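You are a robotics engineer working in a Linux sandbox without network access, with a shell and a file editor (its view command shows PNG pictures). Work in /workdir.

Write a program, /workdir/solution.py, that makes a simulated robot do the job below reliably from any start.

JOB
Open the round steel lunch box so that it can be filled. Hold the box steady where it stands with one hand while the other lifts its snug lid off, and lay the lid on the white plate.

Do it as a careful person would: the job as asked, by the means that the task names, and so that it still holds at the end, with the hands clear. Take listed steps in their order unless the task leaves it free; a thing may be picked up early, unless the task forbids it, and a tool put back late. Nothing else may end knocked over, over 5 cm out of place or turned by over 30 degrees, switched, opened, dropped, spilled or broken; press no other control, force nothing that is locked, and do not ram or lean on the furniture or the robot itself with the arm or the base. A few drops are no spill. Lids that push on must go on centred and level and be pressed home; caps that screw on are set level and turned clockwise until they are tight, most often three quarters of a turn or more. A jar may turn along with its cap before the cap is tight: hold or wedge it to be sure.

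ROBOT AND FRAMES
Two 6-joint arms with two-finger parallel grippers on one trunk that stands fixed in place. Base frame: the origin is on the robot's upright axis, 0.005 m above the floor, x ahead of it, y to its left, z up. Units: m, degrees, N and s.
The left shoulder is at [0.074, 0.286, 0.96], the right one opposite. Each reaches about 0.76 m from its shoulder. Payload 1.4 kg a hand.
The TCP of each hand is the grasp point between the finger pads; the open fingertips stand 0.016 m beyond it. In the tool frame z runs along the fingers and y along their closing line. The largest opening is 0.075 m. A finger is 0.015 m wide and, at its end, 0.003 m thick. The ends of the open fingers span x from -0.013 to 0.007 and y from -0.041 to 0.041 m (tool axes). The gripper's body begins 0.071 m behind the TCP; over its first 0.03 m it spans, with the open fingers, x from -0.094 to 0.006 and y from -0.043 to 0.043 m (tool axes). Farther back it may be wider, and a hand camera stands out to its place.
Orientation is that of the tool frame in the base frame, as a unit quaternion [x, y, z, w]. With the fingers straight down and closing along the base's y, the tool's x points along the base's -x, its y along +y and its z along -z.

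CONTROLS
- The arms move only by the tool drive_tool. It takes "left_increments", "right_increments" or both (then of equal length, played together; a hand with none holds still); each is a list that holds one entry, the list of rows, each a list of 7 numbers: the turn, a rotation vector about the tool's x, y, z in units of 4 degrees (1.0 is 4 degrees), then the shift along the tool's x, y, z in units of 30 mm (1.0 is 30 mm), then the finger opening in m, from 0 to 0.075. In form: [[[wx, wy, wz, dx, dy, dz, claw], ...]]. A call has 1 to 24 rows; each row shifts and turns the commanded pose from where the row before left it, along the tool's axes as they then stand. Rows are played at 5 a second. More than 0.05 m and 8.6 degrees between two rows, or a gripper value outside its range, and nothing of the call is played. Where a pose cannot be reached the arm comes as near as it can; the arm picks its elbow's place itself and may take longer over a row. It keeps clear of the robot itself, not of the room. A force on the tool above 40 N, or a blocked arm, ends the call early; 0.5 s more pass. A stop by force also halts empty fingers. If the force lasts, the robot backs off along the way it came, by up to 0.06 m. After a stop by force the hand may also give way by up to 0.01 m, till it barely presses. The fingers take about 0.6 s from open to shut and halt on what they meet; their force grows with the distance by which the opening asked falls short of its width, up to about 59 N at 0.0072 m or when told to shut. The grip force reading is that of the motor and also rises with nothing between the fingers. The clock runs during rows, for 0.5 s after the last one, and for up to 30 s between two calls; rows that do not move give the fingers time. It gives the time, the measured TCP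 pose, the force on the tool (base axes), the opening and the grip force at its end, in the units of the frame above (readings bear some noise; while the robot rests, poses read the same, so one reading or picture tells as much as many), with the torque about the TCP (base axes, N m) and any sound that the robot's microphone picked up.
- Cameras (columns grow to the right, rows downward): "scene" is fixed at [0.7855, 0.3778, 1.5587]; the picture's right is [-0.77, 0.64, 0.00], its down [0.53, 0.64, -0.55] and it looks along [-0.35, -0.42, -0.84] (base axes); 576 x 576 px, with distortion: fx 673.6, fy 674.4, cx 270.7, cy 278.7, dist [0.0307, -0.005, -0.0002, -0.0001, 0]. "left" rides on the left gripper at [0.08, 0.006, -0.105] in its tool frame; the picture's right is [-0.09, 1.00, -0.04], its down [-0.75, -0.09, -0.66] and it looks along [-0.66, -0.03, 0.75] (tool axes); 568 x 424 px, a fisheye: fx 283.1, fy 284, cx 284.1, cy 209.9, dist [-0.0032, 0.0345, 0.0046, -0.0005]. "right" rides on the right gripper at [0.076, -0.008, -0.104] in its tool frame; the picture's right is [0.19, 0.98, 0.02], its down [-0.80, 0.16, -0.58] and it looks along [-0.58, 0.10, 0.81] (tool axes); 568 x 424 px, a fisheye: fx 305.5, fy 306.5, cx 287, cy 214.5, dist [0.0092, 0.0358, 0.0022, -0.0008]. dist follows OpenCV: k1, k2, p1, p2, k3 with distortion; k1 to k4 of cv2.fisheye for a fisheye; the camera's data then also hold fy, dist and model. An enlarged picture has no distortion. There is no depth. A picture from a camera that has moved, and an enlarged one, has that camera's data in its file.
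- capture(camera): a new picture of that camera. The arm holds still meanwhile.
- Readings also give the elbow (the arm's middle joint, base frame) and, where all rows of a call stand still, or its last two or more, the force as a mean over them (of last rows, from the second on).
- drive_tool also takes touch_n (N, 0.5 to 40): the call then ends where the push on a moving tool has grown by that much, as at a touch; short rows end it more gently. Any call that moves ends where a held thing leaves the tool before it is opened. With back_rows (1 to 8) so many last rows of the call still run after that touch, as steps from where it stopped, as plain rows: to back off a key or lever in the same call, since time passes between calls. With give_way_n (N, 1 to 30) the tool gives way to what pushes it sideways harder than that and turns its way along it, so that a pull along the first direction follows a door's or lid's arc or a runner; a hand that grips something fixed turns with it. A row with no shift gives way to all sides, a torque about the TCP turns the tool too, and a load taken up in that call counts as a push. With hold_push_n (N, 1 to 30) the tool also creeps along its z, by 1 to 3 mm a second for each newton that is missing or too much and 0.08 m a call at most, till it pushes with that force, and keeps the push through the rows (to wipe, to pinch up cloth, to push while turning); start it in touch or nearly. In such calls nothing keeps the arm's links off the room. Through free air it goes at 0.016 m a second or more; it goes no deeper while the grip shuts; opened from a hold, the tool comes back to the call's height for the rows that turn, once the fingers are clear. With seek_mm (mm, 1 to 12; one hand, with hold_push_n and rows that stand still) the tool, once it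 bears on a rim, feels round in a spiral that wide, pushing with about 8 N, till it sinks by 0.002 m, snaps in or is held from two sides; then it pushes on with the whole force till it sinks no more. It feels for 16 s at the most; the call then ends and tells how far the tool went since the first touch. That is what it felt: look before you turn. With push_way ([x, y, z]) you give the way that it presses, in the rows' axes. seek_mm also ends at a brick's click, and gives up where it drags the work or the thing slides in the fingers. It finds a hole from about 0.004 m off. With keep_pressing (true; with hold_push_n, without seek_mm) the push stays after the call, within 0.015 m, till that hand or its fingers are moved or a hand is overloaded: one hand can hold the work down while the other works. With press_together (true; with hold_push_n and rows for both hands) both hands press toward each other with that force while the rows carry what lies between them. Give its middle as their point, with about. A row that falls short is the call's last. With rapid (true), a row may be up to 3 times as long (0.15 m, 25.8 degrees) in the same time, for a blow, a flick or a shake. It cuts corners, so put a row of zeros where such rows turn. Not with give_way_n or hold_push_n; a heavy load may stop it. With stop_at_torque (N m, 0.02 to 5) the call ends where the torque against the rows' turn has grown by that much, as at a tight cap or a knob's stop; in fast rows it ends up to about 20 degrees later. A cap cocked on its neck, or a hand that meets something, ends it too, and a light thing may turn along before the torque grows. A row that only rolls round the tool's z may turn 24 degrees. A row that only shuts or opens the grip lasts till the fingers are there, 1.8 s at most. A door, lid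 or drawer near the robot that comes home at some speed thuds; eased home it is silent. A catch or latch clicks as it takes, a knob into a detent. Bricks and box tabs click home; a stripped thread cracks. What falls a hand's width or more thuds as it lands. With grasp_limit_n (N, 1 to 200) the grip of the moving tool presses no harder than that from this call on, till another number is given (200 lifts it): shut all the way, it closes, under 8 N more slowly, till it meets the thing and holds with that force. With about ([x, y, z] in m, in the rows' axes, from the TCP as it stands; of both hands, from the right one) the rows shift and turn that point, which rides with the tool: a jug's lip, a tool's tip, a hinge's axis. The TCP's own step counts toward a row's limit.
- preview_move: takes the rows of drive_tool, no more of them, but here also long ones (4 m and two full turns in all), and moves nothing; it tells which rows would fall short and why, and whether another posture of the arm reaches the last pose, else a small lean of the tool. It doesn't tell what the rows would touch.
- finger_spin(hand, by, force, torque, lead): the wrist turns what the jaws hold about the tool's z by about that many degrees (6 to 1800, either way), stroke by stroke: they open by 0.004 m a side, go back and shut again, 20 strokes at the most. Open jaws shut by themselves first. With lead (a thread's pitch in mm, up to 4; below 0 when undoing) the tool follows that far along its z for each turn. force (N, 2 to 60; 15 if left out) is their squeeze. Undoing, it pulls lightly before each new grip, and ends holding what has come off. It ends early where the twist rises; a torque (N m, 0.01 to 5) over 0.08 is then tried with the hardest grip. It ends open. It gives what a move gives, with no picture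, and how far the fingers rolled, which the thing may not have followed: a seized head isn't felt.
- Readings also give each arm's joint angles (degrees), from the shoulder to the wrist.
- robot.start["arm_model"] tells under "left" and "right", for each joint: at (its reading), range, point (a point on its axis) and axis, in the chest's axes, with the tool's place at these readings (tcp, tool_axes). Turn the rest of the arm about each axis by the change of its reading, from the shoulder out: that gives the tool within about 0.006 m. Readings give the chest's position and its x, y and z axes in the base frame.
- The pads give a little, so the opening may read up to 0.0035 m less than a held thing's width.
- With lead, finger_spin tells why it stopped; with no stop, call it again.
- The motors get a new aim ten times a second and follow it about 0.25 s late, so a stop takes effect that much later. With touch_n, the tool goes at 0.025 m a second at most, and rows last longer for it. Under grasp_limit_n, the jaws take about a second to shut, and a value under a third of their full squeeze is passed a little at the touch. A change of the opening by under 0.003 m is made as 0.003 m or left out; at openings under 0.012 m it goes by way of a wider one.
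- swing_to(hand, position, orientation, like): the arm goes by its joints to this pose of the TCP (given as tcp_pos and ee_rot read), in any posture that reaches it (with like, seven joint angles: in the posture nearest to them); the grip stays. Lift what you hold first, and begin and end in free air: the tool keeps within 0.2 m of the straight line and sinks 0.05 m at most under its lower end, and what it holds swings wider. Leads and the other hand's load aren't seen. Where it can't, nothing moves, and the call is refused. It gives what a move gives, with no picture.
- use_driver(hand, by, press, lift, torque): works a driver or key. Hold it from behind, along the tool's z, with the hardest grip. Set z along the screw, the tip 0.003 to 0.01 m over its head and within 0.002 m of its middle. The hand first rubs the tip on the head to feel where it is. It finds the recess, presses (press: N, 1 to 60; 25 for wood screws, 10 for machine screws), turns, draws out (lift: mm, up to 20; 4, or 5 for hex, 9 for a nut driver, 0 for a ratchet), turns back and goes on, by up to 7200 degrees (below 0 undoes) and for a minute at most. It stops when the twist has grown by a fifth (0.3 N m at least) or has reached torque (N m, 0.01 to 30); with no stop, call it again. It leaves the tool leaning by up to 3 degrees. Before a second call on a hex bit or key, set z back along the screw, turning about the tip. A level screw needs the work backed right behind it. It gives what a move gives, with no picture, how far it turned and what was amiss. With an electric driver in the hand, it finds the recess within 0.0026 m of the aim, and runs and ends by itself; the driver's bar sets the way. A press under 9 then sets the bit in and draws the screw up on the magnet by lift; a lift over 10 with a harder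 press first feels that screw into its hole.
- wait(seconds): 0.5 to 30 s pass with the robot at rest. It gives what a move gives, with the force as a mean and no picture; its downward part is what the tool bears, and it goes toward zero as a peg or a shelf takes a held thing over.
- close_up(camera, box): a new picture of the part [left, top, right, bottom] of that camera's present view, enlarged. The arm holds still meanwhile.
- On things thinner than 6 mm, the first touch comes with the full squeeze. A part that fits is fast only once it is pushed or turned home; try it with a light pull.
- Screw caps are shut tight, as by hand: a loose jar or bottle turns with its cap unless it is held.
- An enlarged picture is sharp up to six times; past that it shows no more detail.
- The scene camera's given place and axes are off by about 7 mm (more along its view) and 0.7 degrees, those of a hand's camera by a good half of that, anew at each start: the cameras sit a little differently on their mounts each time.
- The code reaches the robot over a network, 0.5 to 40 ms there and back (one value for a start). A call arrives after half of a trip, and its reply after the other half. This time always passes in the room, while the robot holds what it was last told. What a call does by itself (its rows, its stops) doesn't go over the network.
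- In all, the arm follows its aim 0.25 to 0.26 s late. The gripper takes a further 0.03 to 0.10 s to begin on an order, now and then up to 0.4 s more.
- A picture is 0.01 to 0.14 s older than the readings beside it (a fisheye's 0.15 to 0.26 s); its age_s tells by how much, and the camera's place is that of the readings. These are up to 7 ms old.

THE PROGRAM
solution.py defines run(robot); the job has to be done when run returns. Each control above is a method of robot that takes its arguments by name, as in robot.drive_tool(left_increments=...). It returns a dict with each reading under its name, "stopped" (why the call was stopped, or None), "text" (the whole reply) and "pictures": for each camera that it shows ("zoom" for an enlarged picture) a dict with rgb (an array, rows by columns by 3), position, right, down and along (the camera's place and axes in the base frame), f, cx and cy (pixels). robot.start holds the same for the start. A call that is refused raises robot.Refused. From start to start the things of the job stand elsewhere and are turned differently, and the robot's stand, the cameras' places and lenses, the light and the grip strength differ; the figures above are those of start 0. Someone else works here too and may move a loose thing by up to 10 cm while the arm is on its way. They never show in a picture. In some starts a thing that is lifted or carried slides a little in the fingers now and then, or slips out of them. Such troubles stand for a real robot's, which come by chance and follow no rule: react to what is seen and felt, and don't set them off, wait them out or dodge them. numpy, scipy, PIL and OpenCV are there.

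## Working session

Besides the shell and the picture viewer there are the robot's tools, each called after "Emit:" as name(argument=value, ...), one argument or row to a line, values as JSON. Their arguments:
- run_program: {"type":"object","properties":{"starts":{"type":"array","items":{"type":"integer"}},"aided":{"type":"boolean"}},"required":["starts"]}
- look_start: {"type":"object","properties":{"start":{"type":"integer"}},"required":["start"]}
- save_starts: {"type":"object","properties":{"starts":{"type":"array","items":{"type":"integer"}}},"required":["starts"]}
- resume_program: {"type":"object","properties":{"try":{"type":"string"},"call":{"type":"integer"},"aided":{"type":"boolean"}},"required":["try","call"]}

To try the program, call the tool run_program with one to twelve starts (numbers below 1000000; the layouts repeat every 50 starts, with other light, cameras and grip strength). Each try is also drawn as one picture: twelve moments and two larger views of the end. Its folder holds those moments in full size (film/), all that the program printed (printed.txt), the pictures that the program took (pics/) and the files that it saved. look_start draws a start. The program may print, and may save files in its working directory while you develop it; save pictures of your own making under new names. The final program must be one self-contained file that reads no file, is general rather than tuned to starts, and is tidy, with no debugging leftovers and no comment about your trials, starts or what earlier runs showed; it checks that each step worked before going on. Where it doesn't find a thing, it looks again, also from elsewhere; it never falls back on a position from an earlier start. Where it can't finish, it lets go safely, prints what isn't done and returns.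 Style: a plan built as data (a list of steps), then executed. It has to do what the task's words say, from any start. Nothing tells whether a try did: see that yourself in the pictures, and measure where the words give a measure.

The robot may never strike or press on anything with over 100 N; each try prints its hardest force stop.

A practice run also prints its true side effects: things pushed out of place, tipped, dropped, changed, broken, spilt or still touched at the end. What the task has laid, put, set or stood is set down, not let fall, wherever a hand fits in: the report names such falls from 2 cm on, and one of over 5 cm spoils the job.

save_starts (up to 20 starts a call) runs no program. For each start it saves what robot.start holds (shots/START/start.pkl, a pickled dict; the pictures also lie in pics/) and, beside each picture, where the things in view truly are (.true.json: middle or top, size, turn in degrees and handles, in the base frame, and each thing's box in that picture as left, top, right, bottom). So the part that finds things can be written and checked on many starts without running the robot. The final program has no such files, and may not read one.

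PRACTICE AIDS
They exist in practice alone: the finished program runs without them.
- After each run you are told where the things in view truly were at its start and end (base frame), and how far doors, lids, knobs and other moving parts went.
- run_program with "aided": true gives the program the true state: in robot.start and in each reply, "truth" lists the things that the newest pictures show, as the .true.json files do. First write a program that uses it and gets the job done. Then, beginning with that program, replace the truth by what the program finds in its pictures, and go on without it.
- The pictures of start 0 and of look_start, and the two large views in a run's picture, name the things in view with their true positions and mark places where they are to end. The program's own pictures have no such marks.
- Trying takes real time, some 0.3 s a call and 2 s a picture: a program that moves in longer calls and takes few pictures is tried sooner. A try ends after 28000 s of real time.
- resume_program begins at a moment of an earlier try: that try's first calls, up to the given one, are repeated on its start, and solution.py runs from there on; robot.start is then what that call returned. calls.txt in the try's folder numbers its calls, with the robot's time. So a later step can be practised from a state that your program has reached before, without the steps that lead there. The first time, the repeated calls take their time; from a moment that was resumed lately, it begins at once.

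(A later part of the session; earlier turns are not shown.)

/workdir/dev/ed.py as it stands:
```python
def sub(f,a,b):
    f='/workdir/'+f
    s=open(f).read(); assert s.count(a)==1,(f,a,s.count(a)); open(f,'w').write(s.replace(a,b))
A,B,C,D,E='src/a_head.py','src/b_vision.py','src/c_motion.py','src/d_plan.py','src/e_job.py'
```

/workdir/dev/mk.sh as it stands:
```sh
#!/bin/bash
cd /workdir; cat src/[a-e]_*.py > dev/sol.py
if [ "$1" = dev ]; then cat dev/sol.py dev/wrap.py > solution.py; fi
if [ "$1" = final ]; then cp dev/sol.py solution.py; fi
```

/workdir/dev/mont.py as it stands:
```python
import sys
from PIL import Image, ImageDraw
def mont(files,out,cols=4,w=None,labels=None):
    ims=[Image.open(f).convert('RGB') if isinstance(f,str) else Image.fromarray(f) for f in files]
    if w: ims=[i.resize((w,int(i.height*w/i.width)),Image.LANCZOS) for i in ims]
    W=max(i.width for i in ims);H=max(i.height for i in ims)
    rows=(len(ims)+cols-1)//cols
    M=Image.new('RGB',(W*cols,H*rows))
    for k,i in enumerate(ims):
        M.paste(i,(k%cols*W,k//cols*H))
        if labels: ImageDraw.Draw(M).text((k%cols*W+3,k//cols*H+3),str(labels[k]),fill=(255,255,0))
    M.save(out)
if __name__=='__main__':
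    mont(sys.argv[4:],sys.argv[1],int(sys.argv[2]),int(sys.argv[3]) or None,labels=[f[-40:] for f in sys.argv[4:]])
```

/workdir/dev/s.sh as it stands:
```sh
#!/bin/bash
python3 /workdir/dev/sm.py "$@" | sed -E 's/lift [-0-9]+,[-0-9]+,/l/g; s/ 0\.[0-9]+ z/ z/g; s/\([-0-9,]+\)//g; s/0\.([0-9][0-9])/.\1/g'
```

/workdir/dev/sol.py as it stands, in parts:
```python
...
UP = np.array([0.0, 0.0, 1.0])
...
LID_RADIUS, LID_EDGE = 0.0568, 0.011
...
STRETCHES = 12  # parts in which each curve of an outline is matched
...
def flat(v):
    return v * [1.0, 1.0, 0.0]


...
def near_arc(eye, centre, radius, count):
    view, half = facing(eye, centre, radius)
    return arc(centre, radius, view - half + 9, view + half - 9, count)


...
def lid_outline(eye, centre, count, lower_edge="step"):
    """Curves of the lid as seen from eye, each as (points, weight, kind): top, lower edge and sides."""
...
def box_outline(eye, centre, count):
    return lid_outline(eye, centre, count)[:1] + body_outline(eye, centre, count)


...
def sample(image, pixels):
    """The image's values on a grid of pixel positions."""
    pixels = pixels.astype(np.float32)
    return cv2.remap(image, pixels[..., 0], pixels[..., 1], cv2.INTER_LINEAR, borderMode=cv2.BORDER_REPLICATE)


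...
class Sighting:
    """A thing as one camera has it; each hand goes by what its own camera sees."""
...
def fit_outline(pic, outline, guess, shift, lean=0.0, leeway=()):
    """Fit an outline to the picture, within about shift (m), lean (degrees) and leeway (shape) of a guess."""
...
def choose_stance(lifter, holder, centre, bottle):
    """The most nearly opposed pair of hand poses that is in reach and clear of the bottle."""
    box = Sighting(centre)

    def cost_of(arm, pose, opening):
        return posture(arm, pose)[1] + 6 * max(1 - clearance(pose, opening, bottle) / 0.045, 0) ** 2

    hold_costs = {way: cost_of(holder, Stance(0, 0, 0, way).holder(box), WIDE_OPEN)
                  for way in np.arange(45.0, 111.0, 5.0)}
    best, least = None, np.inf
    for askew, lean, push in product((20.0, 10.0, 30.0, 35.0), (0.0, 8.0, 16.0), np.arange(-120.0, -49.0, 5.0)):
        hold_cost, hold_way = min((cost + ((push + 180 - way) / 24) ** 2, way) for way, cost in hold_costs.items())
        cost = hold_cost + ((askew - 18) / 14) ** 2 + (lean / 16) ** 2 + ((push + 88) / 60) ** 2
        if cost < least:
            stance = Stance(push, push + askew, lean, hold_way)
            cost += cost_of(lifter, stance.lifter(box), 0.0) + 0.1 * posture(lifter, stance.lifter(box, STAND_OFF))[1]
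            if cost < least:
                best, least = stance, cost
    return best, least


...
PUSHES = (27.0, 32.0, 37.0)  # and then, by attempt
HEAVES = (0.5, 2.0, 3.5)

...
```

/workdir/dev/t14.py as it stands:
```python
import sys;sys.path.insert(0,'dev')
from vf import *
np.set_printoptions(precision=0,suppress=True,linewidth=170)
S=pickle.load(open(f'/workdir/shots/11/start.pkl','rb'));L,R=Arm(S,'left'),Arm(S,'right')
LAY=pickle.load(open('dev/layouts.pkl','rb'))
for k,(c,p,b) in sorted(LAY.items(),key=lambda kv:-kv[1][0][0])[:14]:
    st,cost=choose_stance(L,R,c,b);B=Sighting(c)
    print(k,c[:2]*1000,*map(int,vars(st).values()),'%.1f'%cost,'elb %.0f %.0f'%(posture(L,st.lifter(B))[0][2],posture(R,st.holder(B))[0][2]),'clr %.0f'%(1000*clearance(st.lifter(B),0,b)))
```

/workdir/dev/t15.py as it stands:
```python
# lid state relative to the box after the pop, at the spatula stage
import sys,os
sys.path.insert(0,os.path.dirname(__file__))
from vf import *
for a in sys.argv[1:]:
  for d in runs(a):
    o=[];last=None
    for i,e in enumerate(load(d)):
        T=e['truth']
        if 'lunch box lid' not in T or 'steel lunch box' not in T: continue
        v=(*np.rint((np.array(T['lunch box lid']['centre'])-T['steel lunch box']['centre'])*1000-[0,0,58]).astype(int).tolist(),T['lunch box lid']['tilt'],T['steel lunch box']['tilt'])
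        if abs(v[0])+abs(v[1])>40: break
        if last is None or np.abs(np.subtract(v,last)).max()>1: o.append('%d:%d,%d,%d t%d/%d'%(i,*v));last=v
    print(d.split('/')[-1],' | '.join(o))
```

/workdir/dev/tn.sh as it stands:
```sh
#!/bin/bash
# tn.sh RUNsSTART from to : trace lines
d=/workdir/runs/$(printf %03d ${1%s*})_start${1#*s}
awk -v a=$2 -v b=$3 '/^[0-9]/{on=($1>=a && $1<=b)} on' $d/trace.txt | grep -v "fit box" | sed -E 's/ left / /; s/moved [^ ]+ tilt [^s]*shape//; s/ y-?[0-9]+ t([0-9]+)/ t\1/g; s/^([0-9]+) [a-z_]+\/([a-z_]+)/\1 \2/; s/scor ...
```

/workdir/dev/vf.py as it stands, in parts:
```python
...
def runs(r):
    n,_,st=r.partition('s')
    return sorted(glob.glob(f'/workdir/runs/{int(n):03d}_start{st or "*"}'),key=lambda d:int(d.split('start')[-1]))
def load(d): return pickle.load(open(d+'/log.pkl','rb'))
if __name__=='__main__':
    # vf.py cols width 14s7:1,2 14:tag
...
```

```bash
cd /workdir && python3 - <<'X'
import sys;sys.path.insert(0,'/workdir/dev')
from ed import *
sub(D,"product((20.0, 10.0, 30.0, 35.0), (0.0, 8.0, 16.0), np.arange(-120.0, -49.0, 5.0))","product((18.0, 10.0, 22.0), (0.0, 8.0, 16.0), np.arange(-114.0, -65.0, 3.0))")
sub(D,"((askew - 18) / 14) ** 2","((askew - 16) / 10) ** 2")
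sub(D,"((push + 180 - way) / 24) ** 2","((push + 180 - way) / 28) ** 4 + ((push + 180 - way) / 40) ** 2")
sub(D,"np.arange(45.0, 111.0, 5.0)","np.arange(50.0, 111.0, 2.0)")
sub(E,"HEAVES = (0.5, 2.0, 3.5)","HEAVES = (0.5, 2.0, 2.8)")
X
bash dev/mk.sh dev; sed -i 's/\[:14\]/[::1]/' dev/t14.py; time python3 dev/t14.py
```

```text
11 [717. -53.] -72 -50 0 68 8.6 elb 43 35 clr 30
5 [705. -54.] -75 -53 0 70 5.3 elb 45 39 clr 37
22 [688. -39.] -75 -53 0 72 4.7 elb 56 47 clr 24
20 [675.  49.] -84 -62 0 72 1.9 elb 48 47 clr 101
2 [672.  19.] -84 -62 0 74 1.6 elb 47 49 clr 49
9 [665.  55.] -84 -62 0 74 1.3 elb 56 48 clr 43
26 [662.  12.] -81 -63 0 76 1.0 elb 55 51 clr 79
19 [ 656. -114.] -81 -59 0 76 1.4 elb 50 51 clr 112
23 [653. -73.] -81 -63 0 78 0.9 elb 51 51 clr 125
1 [ 646. -147.] -81 -59 0 76 1.5 elb 49 51 clr 87
4 [634. -73.] -84 -66 0 80 0.3 elb 57 56 clr 97
13 [622. -61.] -87 -69 0 82 0.1 elb 58 57 clr 46
3 [620. -35.] -81 -63 0 84 0.3 elb 72 54 clr 45
18 [613.  69.] -84 -66 0 84 0.2 elb 75 54 clr 71
6 [610. -32.] -90 -72 0 84 0.1 elb 60 60 clr 99
15 [610. -19.] -90 -72 0 84 0.1 elb 60 61 clr 109
29 [602.  30.] -87 -69 0 86 0.1 elb 72 59 clr 123
0 [601. -83.] -90 -72 0 84 0.1 elb 58 60 clr 182
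17 [601.  26.] -87 -69 0 86 0.1 elb 73 60 clr 92
27 [594. -21.] -90 -72 0 86 0.1 elb 68 63 clr 87
24 [581. -51.] -93 -75 0 84 0.1 elb 66 74 clr 118
14 [ 580. -152.] -90 -72 0 84 0.2 elb 60 55 clr 107
21 [576. -21.] -90 -72 0 86 0.1 elb 75 72 clr 79
25 [ 572. -128.] -93 -75 0 80 0.1 elb 60 79 clr 86
12 [566. -14.] -90 -72 0 88 0.0 elb 80 72 clr 66
10 [548. -39.] -93 -75 0 84 0.1 elb 80 88 clr 193
28 [542.  27.] -87 -69 8 92 0.3 elb 95 73 clr 158
7 [533.  45.] -87 -69 8 92 0.3 elb 100 77 clr 167
8 [530. -96.] -99 -81 0 78 0.1 elb 71 102 clr 104
16 [507.   3.] -90 -72 8 90 0.4 elb 103 92 clr 129
real	0m14.399s
user	0m14.258s
sys	0m0.129s
```

Emit:
run_program(
  starts=[16,17,18,21,23,24,25,26,27,28,29,111],
  aided=true,
)

```text
start 16: the program ran to its end; ended at 93 s after 124 calls; force stops 0; side effects: none; picture: runs/035_start16/film.png
truly, at the start (base frame, m): steel lunch box middle [0.507, 0.003, 0.803], turned 13.0 degrees; snack plate middle [0.491, 0.203, 0.763], turned 3.0 degrees; lunch box lid middle [0.507, 0.003, 0.861], turned 13.0 degrees
truly, at the end (base frame, m): steel lunch box middle [0.513, 0.002, 0.803], turned 13.0 degrees; snack plate middle [0.491, 0.203, 0.763], turned 3.0 degrees; lunch box lid middle [0.489, 0.204, 0.764], turned 38.0 degrees

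start 17: the program ran to its end; ended at 87 s after 111 calls; force stops 0; side effects: none; picture: runs/035_start17/film.png
truly, at the start (base frame, m): steel lunch box middle [0.601, 0.026, 0.792], turned 17.0 degrees; snack plate middle [0.506, 0.243, 0.752], turned 0.0 degrees; lunch box lid middle [0.601, 0.026, 0.851], turned 17.0 degrees
truly, at the end (base frame, m): steel lunch box middle [0.602, 0.023, 0.792], turned 13.0 degrees; snack plate middle [0.506, 0.243, 0.752], turned 0.0 degrees; lunch box lid middle [0.508, 0.242, 0.754], turned 43.0 degrees

start 18: the program ran to its end; ended at 83 s after 102 calls; force stops 0; side effects: none; picture: runs/035_start18/film.png
truly, at the start (base frame, m): steel lunch box middle [0.613, 0.069, 0.803], turned -3.0 degrees; snack plate middle [0.498, 0.242, 0.762], turned 2.0 degrees; lunch box lid middle [0.613, 0.069, 0.861], turned -3.0 degrees; nozzle cap middle [0.713, 0.116, 0.94], turned -52.0 degrees
truly, at the end (base frame, m): steel lunch box middle [0.614, 0.067, 0.803], turned -4.0 degrees; snack plate middle [0.498, 0.242, 0.762], turned 2.0 degrees; lunch box lid middle [0.492, 0.239, 0.764], turned 18.0 degrees; nozzle cap middle [0.713, 0.116, 0.94], turned -52.0 degrees

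start 21: the program ran to its end; ended at 73 s after 100 calls; force stops 0; side effects: none; picture: runs/035_start21/film.png
truly, at the start (base frame, m): steel lunch box middle [0.576, -0.021, 0.789], turned 79.0 degrees; snack plate middle [0.585, 0.207, 0.748], turned -1.0 degrees; lunch box lid middle [0.576, -0.021, 0.847], turned 79.0 degrees
truly, at the end (base frame, m): steel lunch box middle [0.586, -0.019, 0.789], turned 74.0 degrees; snack plate middle [0.585, 0.207, 0.748], turned 0.0 degrees; lunch box lid middle [0.578, -0.03, 0.846], turned 79.0 degrees; nozzle cap middle [0.78, 0.042, 0.926], turned 5.0 degrees; ketchup bottle middle [0.78, 0.042, 0.819], turned 5.0 degrees; jar cap middle [0.848, 0.142, 0.812], turned 132.0 degrees; jar cap middle [0.867, 0.01, 0.812], turned -172.0 degrees; chilli flakes jar middle [0.848, 0.142, 0.77], turned 132.0 degrees; oregano jar middle [0.867, 0.01, 0.77], turned -172.0 degrees; fork middle [0.969, 0.083, 0.823], turned 138.0 degrees; spoon middle [0.985, 0.037, 0.823], turned -101.0 degrees; cutlery holder middle [0.99, 0.064, 0.796], turned -1.0 degrees; spoon middle [1.016, 0.073, 0.823], turned 19.0 degrees
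Could not get a finger under the lid: the left hand does not get to its place by the box
  [stop] 100 lift stopped in row 5 (left hand): the held thing left the tool; the commanded pose is now the 
Could not lift the lid off: stopped in row 5 (left hand): the held thing left the tool; the commanded pose is now the measured one

start 23: the program ran to its end; ended at 92 s after 123 calls; force stops 0; side effects: none; picture: runs/035_start23/film.png
truly, at the start (base frame, m): steel lunch box middle [0.653, -0.073, 0.79], turned 19.0 degrees; snack plate middle [0.581, 0.138, 0.749], turned -6.0 degrees; lunch box lid middle [0.653, -0.073, 0.848], turned 19.0 degrees
truly, at the end (base frame, m): steel lunch box middle [0.658, -0.074, 0.79], turned 20.0 degrees; snack plate middle [0.581, 0.138, 0.749], turned -6.0 degrees; lunch box lid middle [0.584, 0.131, 0.751], turned 52.0 degrees

start 24: the program ran to its end; ended at 82 s after 102 calls; force stops 0; side effects: none; picture: runs/035_start24/film.png
truly, at the start (base frame, m): steel lunch box middle [0.581, -0.051, 0.791], turned 80.0 degrees; snack plate middle [0.536, 0.197, 0.75], turned -2.0 degrees; lunch box lid middle [0.581, -0.051, 0.849], turned 80.0 degrees
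truly, at the end (base frame, m): steel lunch box middle [0.581, -0.052, 0.791], turned 80.0 degrees; snack plate middle [0.536, 0.197, 0.75], turned -2.0 degrees; lunch box lid middle [0.538, 0.198, 0.752], turned 107.0 degrees

start 25: the program ran to its end; ended at 85 s after 111 calls; force stops 0; side effects: none; picture: runs/035_start25/film.png
truly, at the start (base frame, m): steel lunch box middle [0.572, -0.128, 0.79], turned -48.0 degrees; snack plate middle [0.544, 0.14, 0.749], turned -6.0 degrees; lunch box lid middle [0.572, -0.128, 0.848], turned -48.0 degrees
truly, at the end (base frame, m): steel lunch box middle [0.572, -0.129, 0.79], turned -43.0 degrees; snack plate middle [0.544, 0.14, 0.749], turned -6.0 degrees; lunch box lid middle [0.546, 0.139, 0.751], turned -10.0 degrees

start 26: the program ran to its end; ended at 123 s after 167 calls; force stops 0; side effects: none; picture: runs/035_start26/film.png
truly, at the start (base frame, m): steel lunch box middle [0.662, 0.012, 0.796], turned 103.0 degrees; snack plate middle [0.573, 0.247, 0.755], turned 0.0 degrees; lunch box lid middle [0.662, 0.012, 0.854], turned 103.0 degrees
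truly, at the end (base frame, m): steel lunch box middle [0.664, 0.026, 0.796], turned 97.0 degrees; snack plate middle [0.573, 0.247, 0.755], turned 0.0 degrees; lunch box lid middle [0.571, 0.244, 0.757], turned 133.0 degrees
Could not get a finger under the lid: the left hand does not get to its place by the box

start 27: the program ran to its end; ended at 86 s after 110 calls; force stops 0; side effects: none; picture: runs/035_start27/film.png
truly, at the start (base frame, m): steel lunch box middle [0.594, -0.021, 0.794], turned 56.0 degrees; snack plate middle [0.548, 0.227, 0.754], turned -2.0 degrees; lunch box lid middle [0.594, -0.021, 0.853], turned 56.0 degrees
truly, at the end (base frame, m): steel lunch box middle [0.594, -0.02, 0.794], turned 53.0 degrees; snack plate middle [0.548, 0.227, 0.754], turned -2.0 degrees; lunch box lid middle [0.549, 0.224, 0.756], turned 91.0 degrees

start 28: the program ran to its end; ended at 82 s after 101 calls; force stops 0; side effects: none; picture: runs/035_start28/film.png
truly, at the start (base frame, m): steel lunch box middle [0.542, 0.027, 0.788], turned -9.0 degrees; snack plate middle [0.539, 0.241, 0.747], turned 3.0 degrees; lunch box lid middle [0.542, 0.027, 0.846], turned -9.0 degrees
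truly, at the end (base frame, m): steel lunch box middle [0.543, 0.025, 0.788], turned -1.0 degrees; snack plate middle [0.539, 0.241, 0.747], turned 3.0 degrees; lunch box lid middle [0.536, 0.241, 0.749], turned 26.0 degrees

start 29: the program ran to its end; ended at 94 s after 129 calls; force stops 0; side effects: none; picture: runs/035_start29/film.png
truly, at the start (base frame, m): steel lunch box middle [0.602, 0.03, 0.79], turned 160.0 degrees; snack plate middle [0.5, 0.21, 0.749], turned 7.0 degrees; lunch box lid middle [0.602, 0.03, 0.848], turned 160.0 degrees
truly, at the end (base frame, m): steel lunch box middle [0.604, 0.037, 0.79], turned 156.0 degrees; snack plate middle [0.5, 0.21, 0.749], turned 7.0 degrees; lunch box lid middle [0.501, 0.214, 0.751], turned 169.0 degrees

start 111: the program ran to its end; ended at 249 s after 240 calls; force stops 0; side effects: tiffin was pushed out of place; plate was pushed out of place; plate was dropped, not set down; picture: runs/035_start111/film.png
truly, at the start (base frame, m): steel lunch box middle [0.717, -0.053, 0.799], turned 0.0 degrees; snack plate middle [0.614, 0.139, 0.759], turned -4.0 degrees; lunch box lid middle [0.717, -0.053, 0.858], turned 0.0 degrees
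truly, at the end (base frame, m): steel lunch box middle [0.696, 0.001, 0.799], turned -18.0 degrees; snack plate middle [0.595, 0.425, 0.474], turned -1.0 degrees; lunch box lid middle [0.696, 0.001, 0.858], turned -18.0 degrees; ketchup bottle middle [0.757, 0.058, 0.829], turned -4.0 degrees; jar cap middle [0.824, 0.001, 0.823], turned -122.0 degrees; nozzle cap middle [0.757, 0.058, 0.936], turned -4.0 degrees; oregano jar middle [0.824, 0.001, 0.78], turned -122.0 degrees; jar cap middle [0.86, 0.139, 0.823], turned 61.0 degrees; chilli flakes jar middle [0.86, 0.139, 0.78], turned 61.0 degrees; fork middle [0.92, 0.057, 0.833], turned 149.0 degrees; spoon middle [0.944, 0.015, 0.833], turned -90.0 degrees; cutlery holder middle [0.944, 0.042, 0.807], turned 10.0 degrees; spoon middle [0.968, 0.056, 0.833], turned 30.0 degrees; fan of folded napkins middle [1.026, 0.094, 0.81], turned 91.0 degrees; napkin holder middle [1.034, 0.071, 0.79], turned 91.0 degrees; fan of folded napkins middle [1.042, 0.048, 0.815], turned 91.0 degrees
  [stop] 38 hold stopped in row 1 (right hand): the held thing left the tool; the commanded pose is now the
Could not hold the box: stopped in row 1 (right hand): the held thing left the tool; the commanded pose is now the measured one
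Could not hold the box: the left hand does not get to its place by the box
Could not hold the box: the left hand does not get to its place by the box
Could not hold the box: the left hand does not get to its place by the box
Could not hold the box: the left hand does not get to its place by the box
```

```bash
cd /workdir && dev/s.sh 35 | sed -E 's/H z[-0-9.]+ a[-0-9]+ p[-0-9.]+ N[0-9]+\/13//g'; dev/tn.sh 35s111 22 72 R| cut -c1-140; dev/tn.sh 35s21 36 100 | cut -c1-130
```

```text
16: -93/-75/8/86  H z-12.2 a-92 p-1.5 N23/27 H z-12.4 a-92 p-3.0 N23/27 N21/27 l-0 z-17.0 N23/27 l3 z-19.2 | S r57 z-7.9 l4 z9.9 L.54 P.77 L.53 P.57 min .45
17: -87/-69/0/84  H z-9.7 a-90 p-4.8 N24/27 H z-9.2 a-90 p-3.0 N23/27 N22/27 l6 z-9.9 | S r57 z-8.5 l11 z10.3 L.58 P.73 L.62 P.39 min .47
18: -84/-66/0/84  H z-11.1 a-87 p-3.6 N24/27 N22/27 l7 z-11.9 | S r56 z-8.5 l16 z8.6 L.55 P.70 L.56 P.32 min .47
21: -90/-72/0/86  H z-10.4 a-91 p-5.1 N22/27 H z-10.6 a-91 p-3.9 N24/27 N22/27 l9 z-8.8 | S r56 z6.0 l17 z13.2 GRIP9.5 min .34
23: -81/-59/0/74  H z-8.7 a-83 p-6.0 N23/27 H z-8.5 a-82 p-3.7 N20/26 N22/26 l6 z-8.5 | S r56 z-7.4 l9 z9.3 GRIP13.0 L.47 P.58 L.58 P.36 min 0.4
24: -93/-75/0/84  H z-11.7 a-93 p-3.9 N23/27 N22/27 l8 z-12.3 | S r57 z-7.8 l13 z10.2 L.52 P.71 L.60 P.45 min .38
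25: -93/-75/0/80  H z-12.1 a-89 p-6.7 N23/27 H z-12.0 a-89 p-3.5 N22/27 N21/27 l6 z-12.4 | S r56 z-8.3 l10 z9.8 L.57 P.68 L.57 P.48 min .37
26: -84/-66/0/76  H z-14.9 a-85 p-3.6 N24/27 N21/27 l2 z-18.2 | S r57 z-10.5 l5 z4.5 L.50 P.70 L.62 P.53 min .29
27: -90/-72/0/88  H z-8.0 a-94 p-4.4 N24/27 H z-7.9 a-94 p-3.1 N24/27 N23/27 l4 z-10.8 | S r57 z-9.0 l9 z8.5 L.53 P.74 L.59 P.41 min .43
28: -90/-72/0/90  H z-12.0 a-84 p-3.2 N22/27 N23/27 l4 z-15.5 | S r56 z-8.2 l12 z13.1 L.56 P.74 L.61 P.66 min .46
29: -87/-69/0/84  H z-11.8 a-89 p-3.3 N23/27 N21/27 l6 z-12.0 | S r55 z-10.5 l6 z8.1 L.54 P.73 L.59 P.59 min .43
111: -69/-47/0/66  min .33
23 press L 693,14,841 F -1,2,-0 w0.0 g39 | R 693,-94,836 F -2,-1,-0 w75.0 g0 
25 press L 690,10,842 F 4,9,-3 w0.0 g39 | R 689,-88,837 F 9,-10,0 w75.0 g1 
26 look PIC 9 box 715,-54,799 t0 lid 715,-54,858 t0 | s0.54 r59 z-11.4 a-74 p-4.2 | N 10/13
36 press L 688,4,842 F -6,20,1 w0.0 g40 | R 691,-82,837 F 7,-19,-1 w75.0 g1 
38 hold L 699,16,842 F 1,2,0 w0.0 g39 | R 697,-91,831 F -12,-3,1 w71.9 g1 stopped in row 1 (right hand): the held thing the tool; the comman
40 relax L 698,15,842 F 0,1,0 w0.0 g39 | R 696,-92,834 F -8,-2,1 w74.8 g0 
42 press L 722,106,824 F -0,-0,1 w0.0 g39 | R 688,-87,848 F -11,-1,1 w74.8 g0 
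44 back_off L 721,229,807 F 5,-0,-5 w0.0 g39 | R 688,-87,848 F -9,-2,0 w74.8 g0 
46 close_in L 697,128,851 F -1,1,-1 w0.0 g39 | R 678,-120,860 F 8,0,-2 w74.8 g0 
47 look PIC 10 right box 716,-42,799 t0 lid 716,-42,858 t0 | s0.61 r76 z8.8 a62
48 look PIC 11 box 716,-42,799 t0 lid 716,-42,858 t0 | s0.33 r157 z-0.8 a-88 p1.1
50 close_in L 697,128,852 F -2,0,-1 w0.0 g39 | R 684,-92,843 F -16,0,3 w74.8 g0 
51 look PIC 12 right box 716,-42,799 t0 lid 716,-42,858 t0 | s0.46 r51 z-6.1 a57
53 home_in L 697,128,852 F -1,-0,-2 w0.0 g39 | R 692,-83,847 F 14,1,-1 w74.8 g0 
55 home_in L 697,128,852 F -0,1,-2 w0.0 g40 | R 690,-82,850 F 2,-0,0 w74.8 g1 
57 home_in L 697,128,852 F -0,0,-2 w0.0 g39 | R 691,-82,843 F 3,0,2 w74.8 g0 
58 look PIC 13 right box 715,-38,799 t0 lid 715,-38,858 t0 | s0.41 r42 z-7.7 a62
60 home_in L 697,128,852 F -2,0,-2 w0.0 g39 | R 689,-80,844 F -14,-3,1 w74.8 g0 
62 home_in L 697,128,852 F -1,0,-2 w0.0 g39 | R 690,-78,845 F 0,-2,-0 w74.8 g0 
64 home_in L 697,128,852 F -1,1,-1 w0.0 g40 | R 690,-77,848 F 12,0,-1 w74.8 g0 
65 look PIC 14 right box 713,-34,800 t0 lid 713,-34,858 t0 | s0.43 r42 z-2.9 a62
67 home_in L 697,128,852 F -2,0,-2 w0.0 g39 | R 688,-74,846 F 12,-0,-2 w74.8 g0 
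69 home_in L 697,128,852 F -1,1,-2 w0.0 g39 | R 688,-72,845 F -8,-2,-0 w74.8 g0 
71 home_in L 697,128,852 F -1,1,-1 w0.0 g39 | R 686,-71,842 F -6,-0,0 w74.8 g0 
72 look PIC 15 right box 711,-29,799 t0 lid 711,-29,858 t0 | s0.42 r41 z-8.7 a63
40 press L 578,35,830 F 2,23,-1 w0.0 g46 
42 hold L 578,35,830 F 3,22,-2 w0.0 g45 
43 look PIC 11 box 574,-23,789 t0 lid 574,-23,847 t0 | s0.62 r57 z-10.4 a-91 p-5.1 | N 22/27
47 press L 579,34,830 F 5,23,-3 w0.0 g45 
48 look PIC 12 box 575,-23,789 t0 lid 575,-23,847 t0 | s0.60 r58 z-10.6 a-91 p-3.9 | N 24/27
52 press L 580,35,838 F 6,22,-4 w14.6 g0 | N 22/27
53 lid_lift PIC 13 box 577,-23,789 t0 lid 581,-25,850 t5 | fit loose 580,-37,842  5,-3,9 0.43 | s0.43 r56 z-8.8 a-91 p-2.2
55 relax L 580,35,838 F 6,22,-5 w14.6 g0 
57 press L 584,43,836 F 2,1,-1 w14.6 g0 
59 back_off L 584,61,834 F -0,-0,-0 w14.6 g0 
61 home_in L 584,37,868 F -2,0,-2 w75.1 g0 
63 home_in L 585,38,870 F -1,0,0 w75.1 g0 
65 home_in L 585,36,871 F 1,1,-2 w75.1 g0 
66 look PIC 14 box 577,-23,789 t0 lid 580,-23,846 t0 | s0.35 r57 z-7.0 a-92 p10.1
68 home_in L 588,44,868 F 5,-2,-2 w75.1 g0 
69 look PIC 15 box 577,-23,789 t0 lid 580,-23,846 t0 | s0.37 r62 z4.6 a-94 p10.4
71 home_in L 587,46,855 F 0,-0,-2 w75.1 g0 
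72 look PIC 16 box 577,-23,789 t0 lid 580,-23,846 t0 | s0.39 r65 z-21.6 a-93 p14.7
74 close_in L 574,80,839 F -2,0,3 w0.0 g46 
75 look PIC 17 right box 577,-23,789 t0 lid 580,-23,846 t0 | s0.39 r72 z3.0 a84
76 look PIC 18 box 577,-23,789 t0 lid 580,-23,846 t0 | s0.34 r90 z3.6 a-83 p1.4
78 close_in L 574,80,839 F -3,-1,2 w0.0 g45 
79 look PIC 19 right box 577,-23,789 t0 lid 580,-23,846 t0 | s0.36 r55 z-10.4 a86
81 home_in L 574,80,839 F -2,0,3 w0.0 g45 
82 look PIC 20 right box 577,-23,789 t0 lid 580,-23,846 t0 | s0.36 r43 z-11.2 a84
84 home_in L 590,49,866 F -0,1,-4 w75.1 g0 
85 look PIC 21 box 577,-23,789 t0 lid 580,-23,846 t0 | s0.36 r69 z-11.8 a-97 p11.1
87 home_in L 588,46,868 F 3,1,-1 w75.1 g0 
88 look PIC 22 box 577,-23,789 t0 lid 580,-23,846 t0 | s0.36 r66 z-10.2 a-95 p10.2
90 press L 582,36,870 F 3,2,-1 w75.1 g0 
91 look PIC 23 box 577,-23,789 t0 lid 580,-23,846 t0 | s0.36 r56 z6.0 a-90 p9.6
93 slip_under L 582,36,868 F 4,1,-1 w64.9 g0 
94 lid_lift PIC 24 box 577,-23,789 t0 lid 580,-24,846 t0 | fit loose 582,-32,820  2,0,17 0.34 | s0.34 r57 z13.2 a-89 p9.3
96 grip L 591,26,865 F -6,7,3 w64.9 g0 
98 grip L 592,24,860 F -6,7,2 w9.5 g58 
100 lift L 588,37,883 F -1,0,1 w0.0 g0 stopped in row 5 (left hand): the held thing the tool; the commanded pose is now the measur
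```

View /workdir/runs/035_start111/film.png

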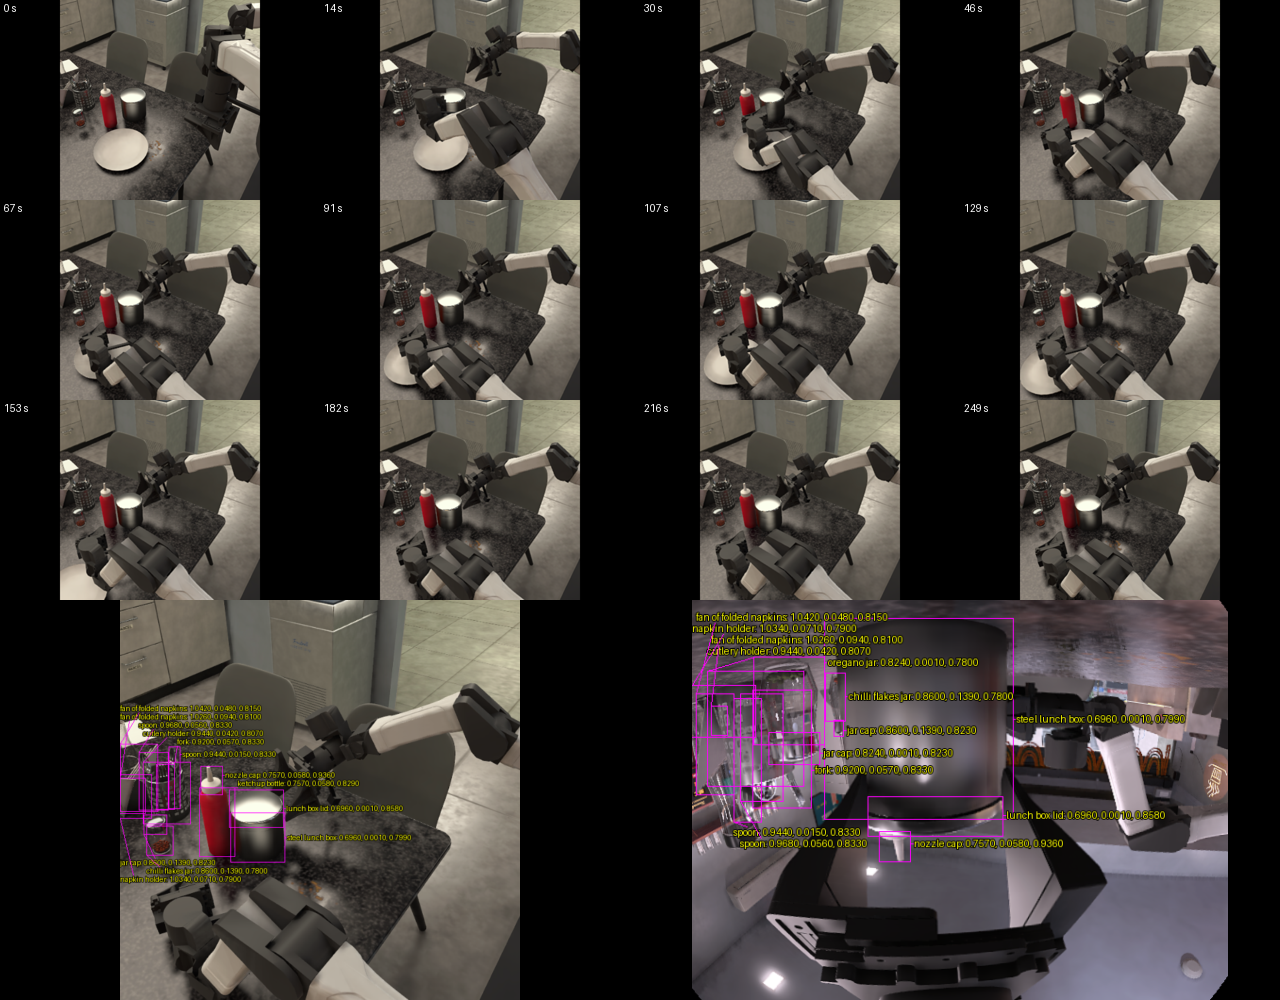

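```bash
cd /workdir && dev/tn.sh 35s26 44 140 | grep PIC | cut -c1-130; python3 dev/vf.py 4 390 35s21:14,15,16,23 35s26:13,14,15,16
```

```text
45 look PIC 12 box 663,13,796 t0 lid 663,13,854 t0 | s0.60 r64 z-11.9 a-87 p-3.0
50 look PIC 13 box 662,11,796 t0 lid 662,11,854 t0 | s0.57 r58 z-14.7 a-83 p-3.1 | N 10/13
64 look PIC 14 box 664,11,797 t1 lid 664,11,855 t1 | s0.59 r58 z-14.9 a-85 p-3.6 | N 24/27
69 lid_lift PIC 15 box 663,12,796 t0 lid 664,12,855 t2 | fit loose 652,5,852  1,-0,2 0.47 | s0.47 r57 z-18.2 a-89 p-2.8
82 look PIC 16 box 661,12,796 t0 lid 656,13,853 t0 | s0.36 r57 z-7.1 a-85 p12.5
85 look PIC 17 box 661,12,796 t0 lid 656,13,853 t0 | s0.35 r63 z-21.0 a-86 p12.9
88 look PIC 18 box 661,12,796 t0 lid 656,13,853 t0 | s0.34 r64 z0.0 a-89 p10.8
91 look PIC 19 right box 661,12,796 t0 lid 656,13,853 t0 | s0.37 r80 z3.9 a76
92 look PIC 20 box 661,12,796 t0 lid 656,13,853 t0 | s0.42 r92 z3.0 a-78 p-0.4
95 look PIC 21 right box 661,12,796 t0 lid 657,16,853 t0 | s0.36 r58 z-5.6 a81
102 look PIC 22 right box 663,17,796 t0 lid 660,20,853 t0 | s0.29 r49 z-20.3 a70
109 look PIC 23 right box 663,19,796 t0 lid 659,23,853 t0 | s0.33 r44 z-12.9 a71
116 look PIC 24 right box 663,22,796 t0 lid 660,25,853 t0 | s0.36 r39 z-13.3 a75
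119 look PIC 25 box 663,22,796 t0 lid 660,25,853 t0 | s0.41 r57 z-10.4 a-83 p13.8
124 look PIC 26 box 663,22,796 t0 lid 660,25,853 t0 | s0.40 r63 z-8.7 a-87 p12.9
127 look PIC 27 box 663,22,796 t0 lid 660,25,853 t0 | s0.39 r67 z-10.1 a-87 p13.2
130 look PIC 28 box 664,23,796 t0 lid 660,27,853 t0 | s0.41 r57 z-10.5 a-84 p13.1
133 lid_lift PIC 29 box 665,24,796 t0 lid 662,19,856 t4 | fit loose 659,26,855  -5,-4,5 0.40 | s0.40 r46 z4.5 a-77 p13.3
140 check_grip PIC 30 box 664,25,796 t0 lid 650,36,910 t14 | fit lid 647,44,909   0.50 | [15.033  6.7   47.267] [15.665  9.289 44.
```

View /workdir/dev/m1.png

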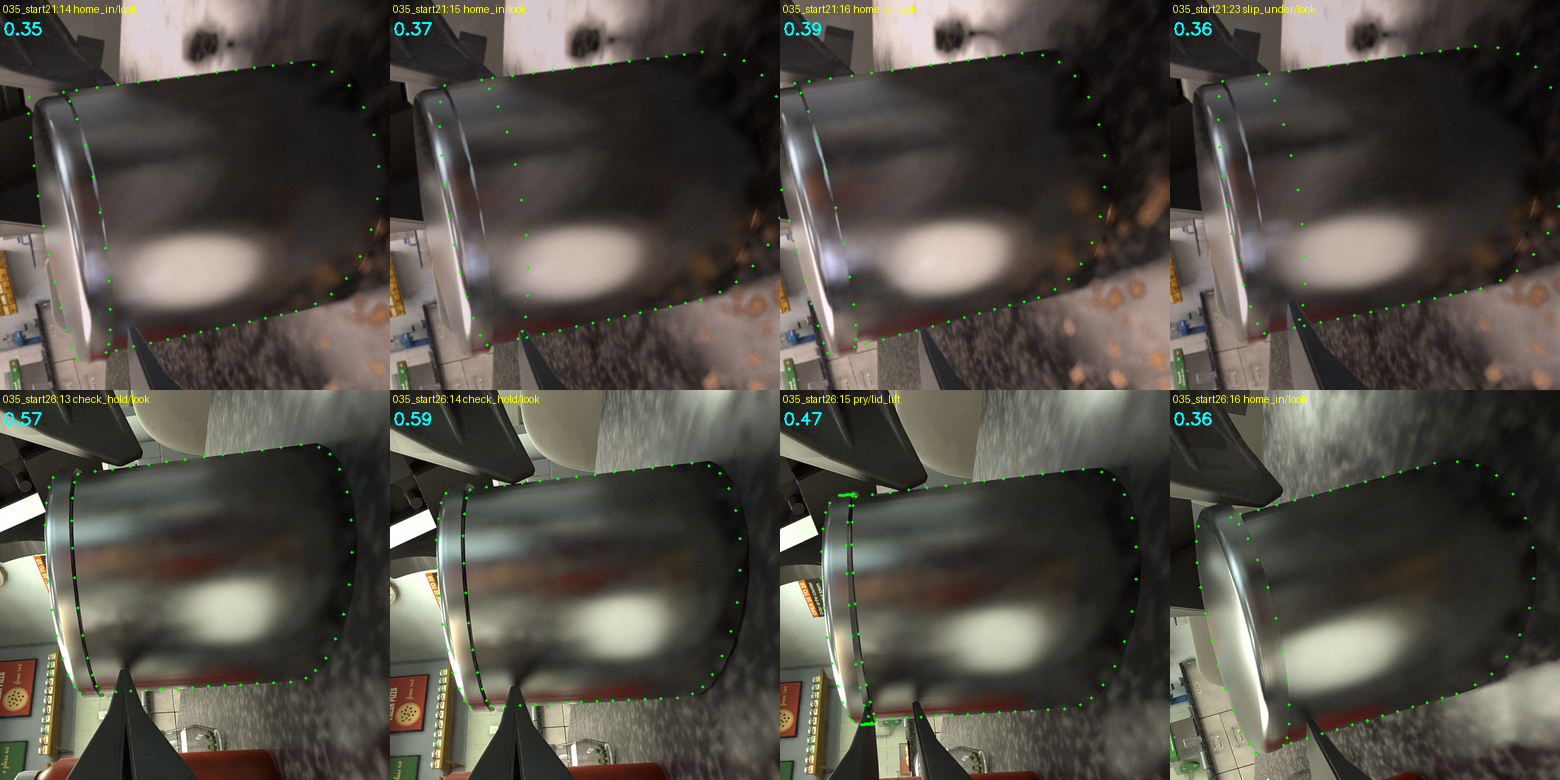

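```bash
cd /workdir && cat > dev/t16.py <<'E'
import sys,os
sys.path.insert(0,os.path.dirname(__file__))
from vf import *
cam=sys.argv[1]
for a in sys.argv[2:]:
  for d in runs(a):
    o=[];ref=None;F=[(e['tag'],e['fits'][-1][3]) for e in load(d) if e['cam']==cam and e['fits'] and e['fits'][-1][0] in('box_outline','loose_outline')]
    R=[r for t,r in F if 'check_hold' in t] or [F[-1][1]]
    z0=R[-1]['centre'][2]
    print(d.split('start')[-1],' '.join('%s%.0f'%({'hover':'H','close_in':'C','check_hold':'|','pry':'P','slip_under':'S'}.get(t.split('/')[0],''),(r['centre'][2]-z0)*1000) for t,r in F[:22]))
E
python3 dev/t16.py left 35; python3 dev/t16.py right 35;  python3 dev/t15.py 33 35 | cut -c1-200
```

```text
16 H-0 C-1 -0 -1 |-0 |1 |0 P1 P2 2 2 2 S2 S1
17 H-3 C-0 -0 -0 |-0 |1 |0 P0 -0 -1 S-0 S-2
18 H5 C0 -1 -0 |-0 |0 P1 5 5 S4 S5
21 H-6 C-3 -0 -2 |-1 |-0 |0 P-0 -3 -18 -3 C-5 -2 -2 S-18 S-22
23 H-7 C-7 -1 1 -1 |-1 |1 |0 P-1 -1 -1 -1 S-1 S-3
24 H-0 C-0 -1 |-1 |0 P1 0 -0 -0 S-0 S0
25 H-2 C-4 -5 |-3 |-1 |0 P-2 -1 -1 -1 S-1 S-1
26 H3 C-1 -2 -2 -2 |-1 |0 P0 0 10 0 C-3 1 1 1 S1 S4
27 H5 C0 -2 -1 |-1 |-1 |0 P1 7 5 5 S5 S6
28 H-5 C-3 -2 |-1 |0 P0 -1 -2 S-1 S-5
29 H-3 C-3 -2 -2 |-1 |0 P-0 -1 -1 -1 S-0 S1
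111 H-1 C-2 -2 |0 C-2 3 2 4 C-3 -1 -0 -0 C-3 -4 -5 -5 C-3 -4 -4 -5
16 C-2 C-1 2 0
17 C-1 C0 0
18 C-1 C-1 0
21 C4 C3 3 C3 C1 0
23 C-1 C-1 0
24 C0 C-2 0
25 C-0 C-2 0
26 C-5 C-3 0 -0 1 C-3 C-9 -5 0 0
27 C-0 C-1 0
28 C-2 C-2 0
29 C-1 C-1 1 0 0
111 C-6 C-4 -2 C-5 C-6 -3 -3 -3 C-4 C-4 -2 -1 -2 C-3 C-5 -2 -2 -1 C-2 C-4 -2 -1
033_start2 0:0,0,0 t0/0 | 11:0,-1,4 t4/0 | 12:0,0,2 t0/0 | 16:-2,-6,5 t7/0 | 17:-15,11,55 t14/0
033_start11 1:0,0,1 t0/0 | 14:-1,-2,0 t1/1 | 15:0,0,1 t0/0
033_start12 0:0,0,0 t0/0 | 14:0,0,3 t3/0 | 15:0,1,1 t0/0 | 19:0,-3,6 t7/0 | 20:-9,12,59 t17/0
033_start13 0:0,0,1 t0/0 | 11:0,-1,3 t3/0 | 12:0,0,2 t0/0 | 16:-1,-2,5 t5/0 | 17:-11,11,53 t16/0
033_start14 0:0,0,0 t0/0 | 11:0,0,3 t3/0 | 12:0,1,1 t0/0 | 15:-1,-4,4 t6/0 | 16:-10,11,53 t14/0
033_start15 0:0,0,0 t0/0 | 11:0,0,2 t1/0 | 16:0,-5,5 t7/0 | 17:-10,11,54 t15/0
033_start19 0:0,0,0 t0/0 | 11:0,0,3 t3/0 | 12:0,0,1 t0/0 | 16:0,-2,4 t5/0 | 17:-17,8,55 t16/0
033_start61 1:0,0,1 t0/0
035_start16 0:0,0,0 t0/0 | 15:0,0,2 t2/0 | 16:0,0,2 t0/0 | 20:0,-2,5 t7/0 | 21:-10,14,57 t16/0
035_start17 0:0,0,1 t0/0 | 13:0,0,3 t3/0 | 14:0,0,2 t0/0 | 17:-1,-6,5 t6/0 | 18:-10,12,54 t12/0
035_start18 0:0,0,0 t0/0 | 12:0,0,3 t3/0 | 13:0,0,1 t0/0 | 16:-1,-5,4 t6/0 | 17:-15,12,53 t15/0
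035_start21 0:0,0,0 t0/0 | 13:4,-2,3 t5/0 | 14:3,0,-1 t0/0
035_start23 0:0,0,0 t0/0 | 14:0,0,3 t4/0 | 15:0,0,1 t0/0 | 19:-1,-7,4 t6/0 | 20:-16,16,55 t15/0
035_start24 0:0,0,0 t0/0 | 11:0,0,3 t3/0 | 12:3,0,-1 t0/0 | 16:2,-4,4 t6/0 | 17:-9,14,54 t14/0
035_start25 0:0,0,0 t0/0 | 10:1,-2,0 t3/3 | 12:1,0,3 t3/0 | 13:0,0,1 t0/0 | 17:0,-1,4 t6/0 | 18:-10,13,53 t14/0
035_start26 0:0,0,0 t0/0 | 15:1,0,1 t2/0 | 16:-5,1,-1 t0/0 | 21:-4,4,-1 t0/0 | 29:-3,-5,2 t4/0 | 30:-14,11,56 t14/0
035_start27 0:0,0,1 t0/0 | 18:0,-1,5 t6/0 | 19:-8,12,55 t15/0
035_start28 0:0,0,0 t0/0 | 11:0,0,2 t1/0 | 15:-1,-5,4 t6/0 | 16:-9,13,55 t14/0
035_start29 0:0,0,0 t0/0 | 14:0,0,3 t3/0 | 15:0,0,1 t0/0 | 19:0,-1,5 t6/0 | 20:-10,12,56 t15/0
035_start111 0:0,0,1 t0/0
```

```bash
cd /workdir && cat > dev/b2.py <<'E'
import sys,os,re
sys.path.insert(0,os.path.dirname(__file__))
from vf import *
from multiprocessing import Pool
_ep=sol.edge_profiles
def ep(image,pixels,normals,kind,span):
    if kind=='both': return np.maximum(_ep(image,pixels,normals,'seam',span),_ep(image,pixels,normals,'step',span))
    if kind=='shine':
        strip = sample(image, pixels[:, None] + normals[:, None] * np.arange(-span, span + 1)[:, None])
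        grey = gaussian_filter1d(-strip.reshape(STRETCHES, -1, *strip.shape[1:]).mean((1, 3)),2.0,axis=1)
        dip=grey_closing(grey,(1,31))-grey
        return dip**2/(dip**2+0.3**2)
    return _ep(image,pixels,normals,kind,span)
sol.edge_profiles=ep
def v1(eye,c,n):
    o=box_outline(eye,c,n);o[1]=(o[1][0],1.2,'both');return o
def v2(eye,c,n): return v1(eye,c,n)+lid_outline(eye,c,n)[2:]
def v3(eye,c,n): return v2(eye,c,n)+[(near_arc(eye,c+UP*0.0095,LID_RADIUS-0.001,n),0.8,'shine')]
def v4(eye,c,n): return box_outline(eye,c,n)+lid_outline(eye,c,n)[2:]+[(near_arc(eye,c+UP*0.0095,LID_RADIUS-0.001,n),0.8,'shine')]
V=[box_outline,v1,v3,v4]
def job(a):
    d,i,z0=a;e=load(d)[i];r=e['fits'][-1][3];out=[]
    for v in V:
        S=[fit_outline(e['pic'],v,Sighting(flat(r['centre'])+UP*(z0+dz/1000),r['tilt']),0.006,3.0) for dz in(-14,0,11)]
        good=[s.score for s in S if abs(s.centre[2]-z0)<0.007] or [0];bad=[s.score for s in S if abs(s.centre[2]-z0)>=0.007] or [0.2]
        out.append(max(good)-max(bad))
    return f"{d.split('/')[-1]}:{i}{e['cam'][0]}",out
if __name__=='__main__':
    J=[]
    for a,I in(('32s2',(12,14,17,19,20,21,24,45,47)),('35s21',(14,15,16,17,18,19,20,21,23)),('35s24',(12,14,15)),('35s26',(16,17,18,19,21,22,23,25,28)),('35s25',(5,6,8,10,13))):
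        d=runs(a)[0];L=load(d)
        for i in I:
            ref=[e for e in L if e['cam']==L[i]['cam'] and e['fits'] and e['fits'][-1][0]=='box_outline'][2 if L[i]['cam']=='right' else 4]
            J.append((d,i,ref['fits'][-1][3]['centre'][2]))
    R=Pool(2).map(job,J)
    for n,o in R: print(n[1:].replace('_start','s'),*['%3.0f'%(100*x) for x in o])
    print(np.mean([o for n,o in R],0),np.min([o for n,o in R],0))
E
time python3 dev/b2.py
```

```text
32s2:12l   7   7   9  10
32s2:14l  23  28  24  11
32s2:17r  30  30  31  31
32s2:19r  21  27  20  17
32s2:20r   0   8  15  11
32s2:21l   1  -1   3   2
32s2:24l  -0  -2   3   2
32s2:45l   1  -0   3  15
32s2:47l   3   4   5   5
35s21:14l  -1   0   7   6
35s21:15l  -2  -3   4  13
35s21:16l   4   6   8   6
35s21:17r   5   3  21  18
35s21:18l   0  16   6  12
35s21:19r   3   3  14  14
35s21:20r   3   1  10  11
35s21:21l   2   4   7   7
35s21:23l  -2  -2   3   4
35s24:12l   9  24  17  15
35s24:14l   8  26  19  14
35s24:15l   7  24  17  15
35s26:16l   0  -2   1   4
35s26:17l  -1  -1   5   7
35s26:18l  -0  -1   5   5
35s26:19r   8   5  18  15
35s26:21r  -6  -2  -5 -32
35s26:22r   7  12  10   5
35s26:23r   3   5   5   8
35s26:25l   5   4   7   5
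35s26:28l   4   2   5   4
35s25:5l  33  18  34  31
35s25:6r  29  33  26  25
35s25:8l  42  42  38  37
35s25:10l  18  15  13  34
35s25:13l  18  19  22  22
[0.08053375 0.09981587 0.12242253 0.11663143] [-0.06316409 -0.03136211 -0.04717541 -0.32497852]
real	1m15.495s
user	2m26.258s
sys	0m3.122s
```

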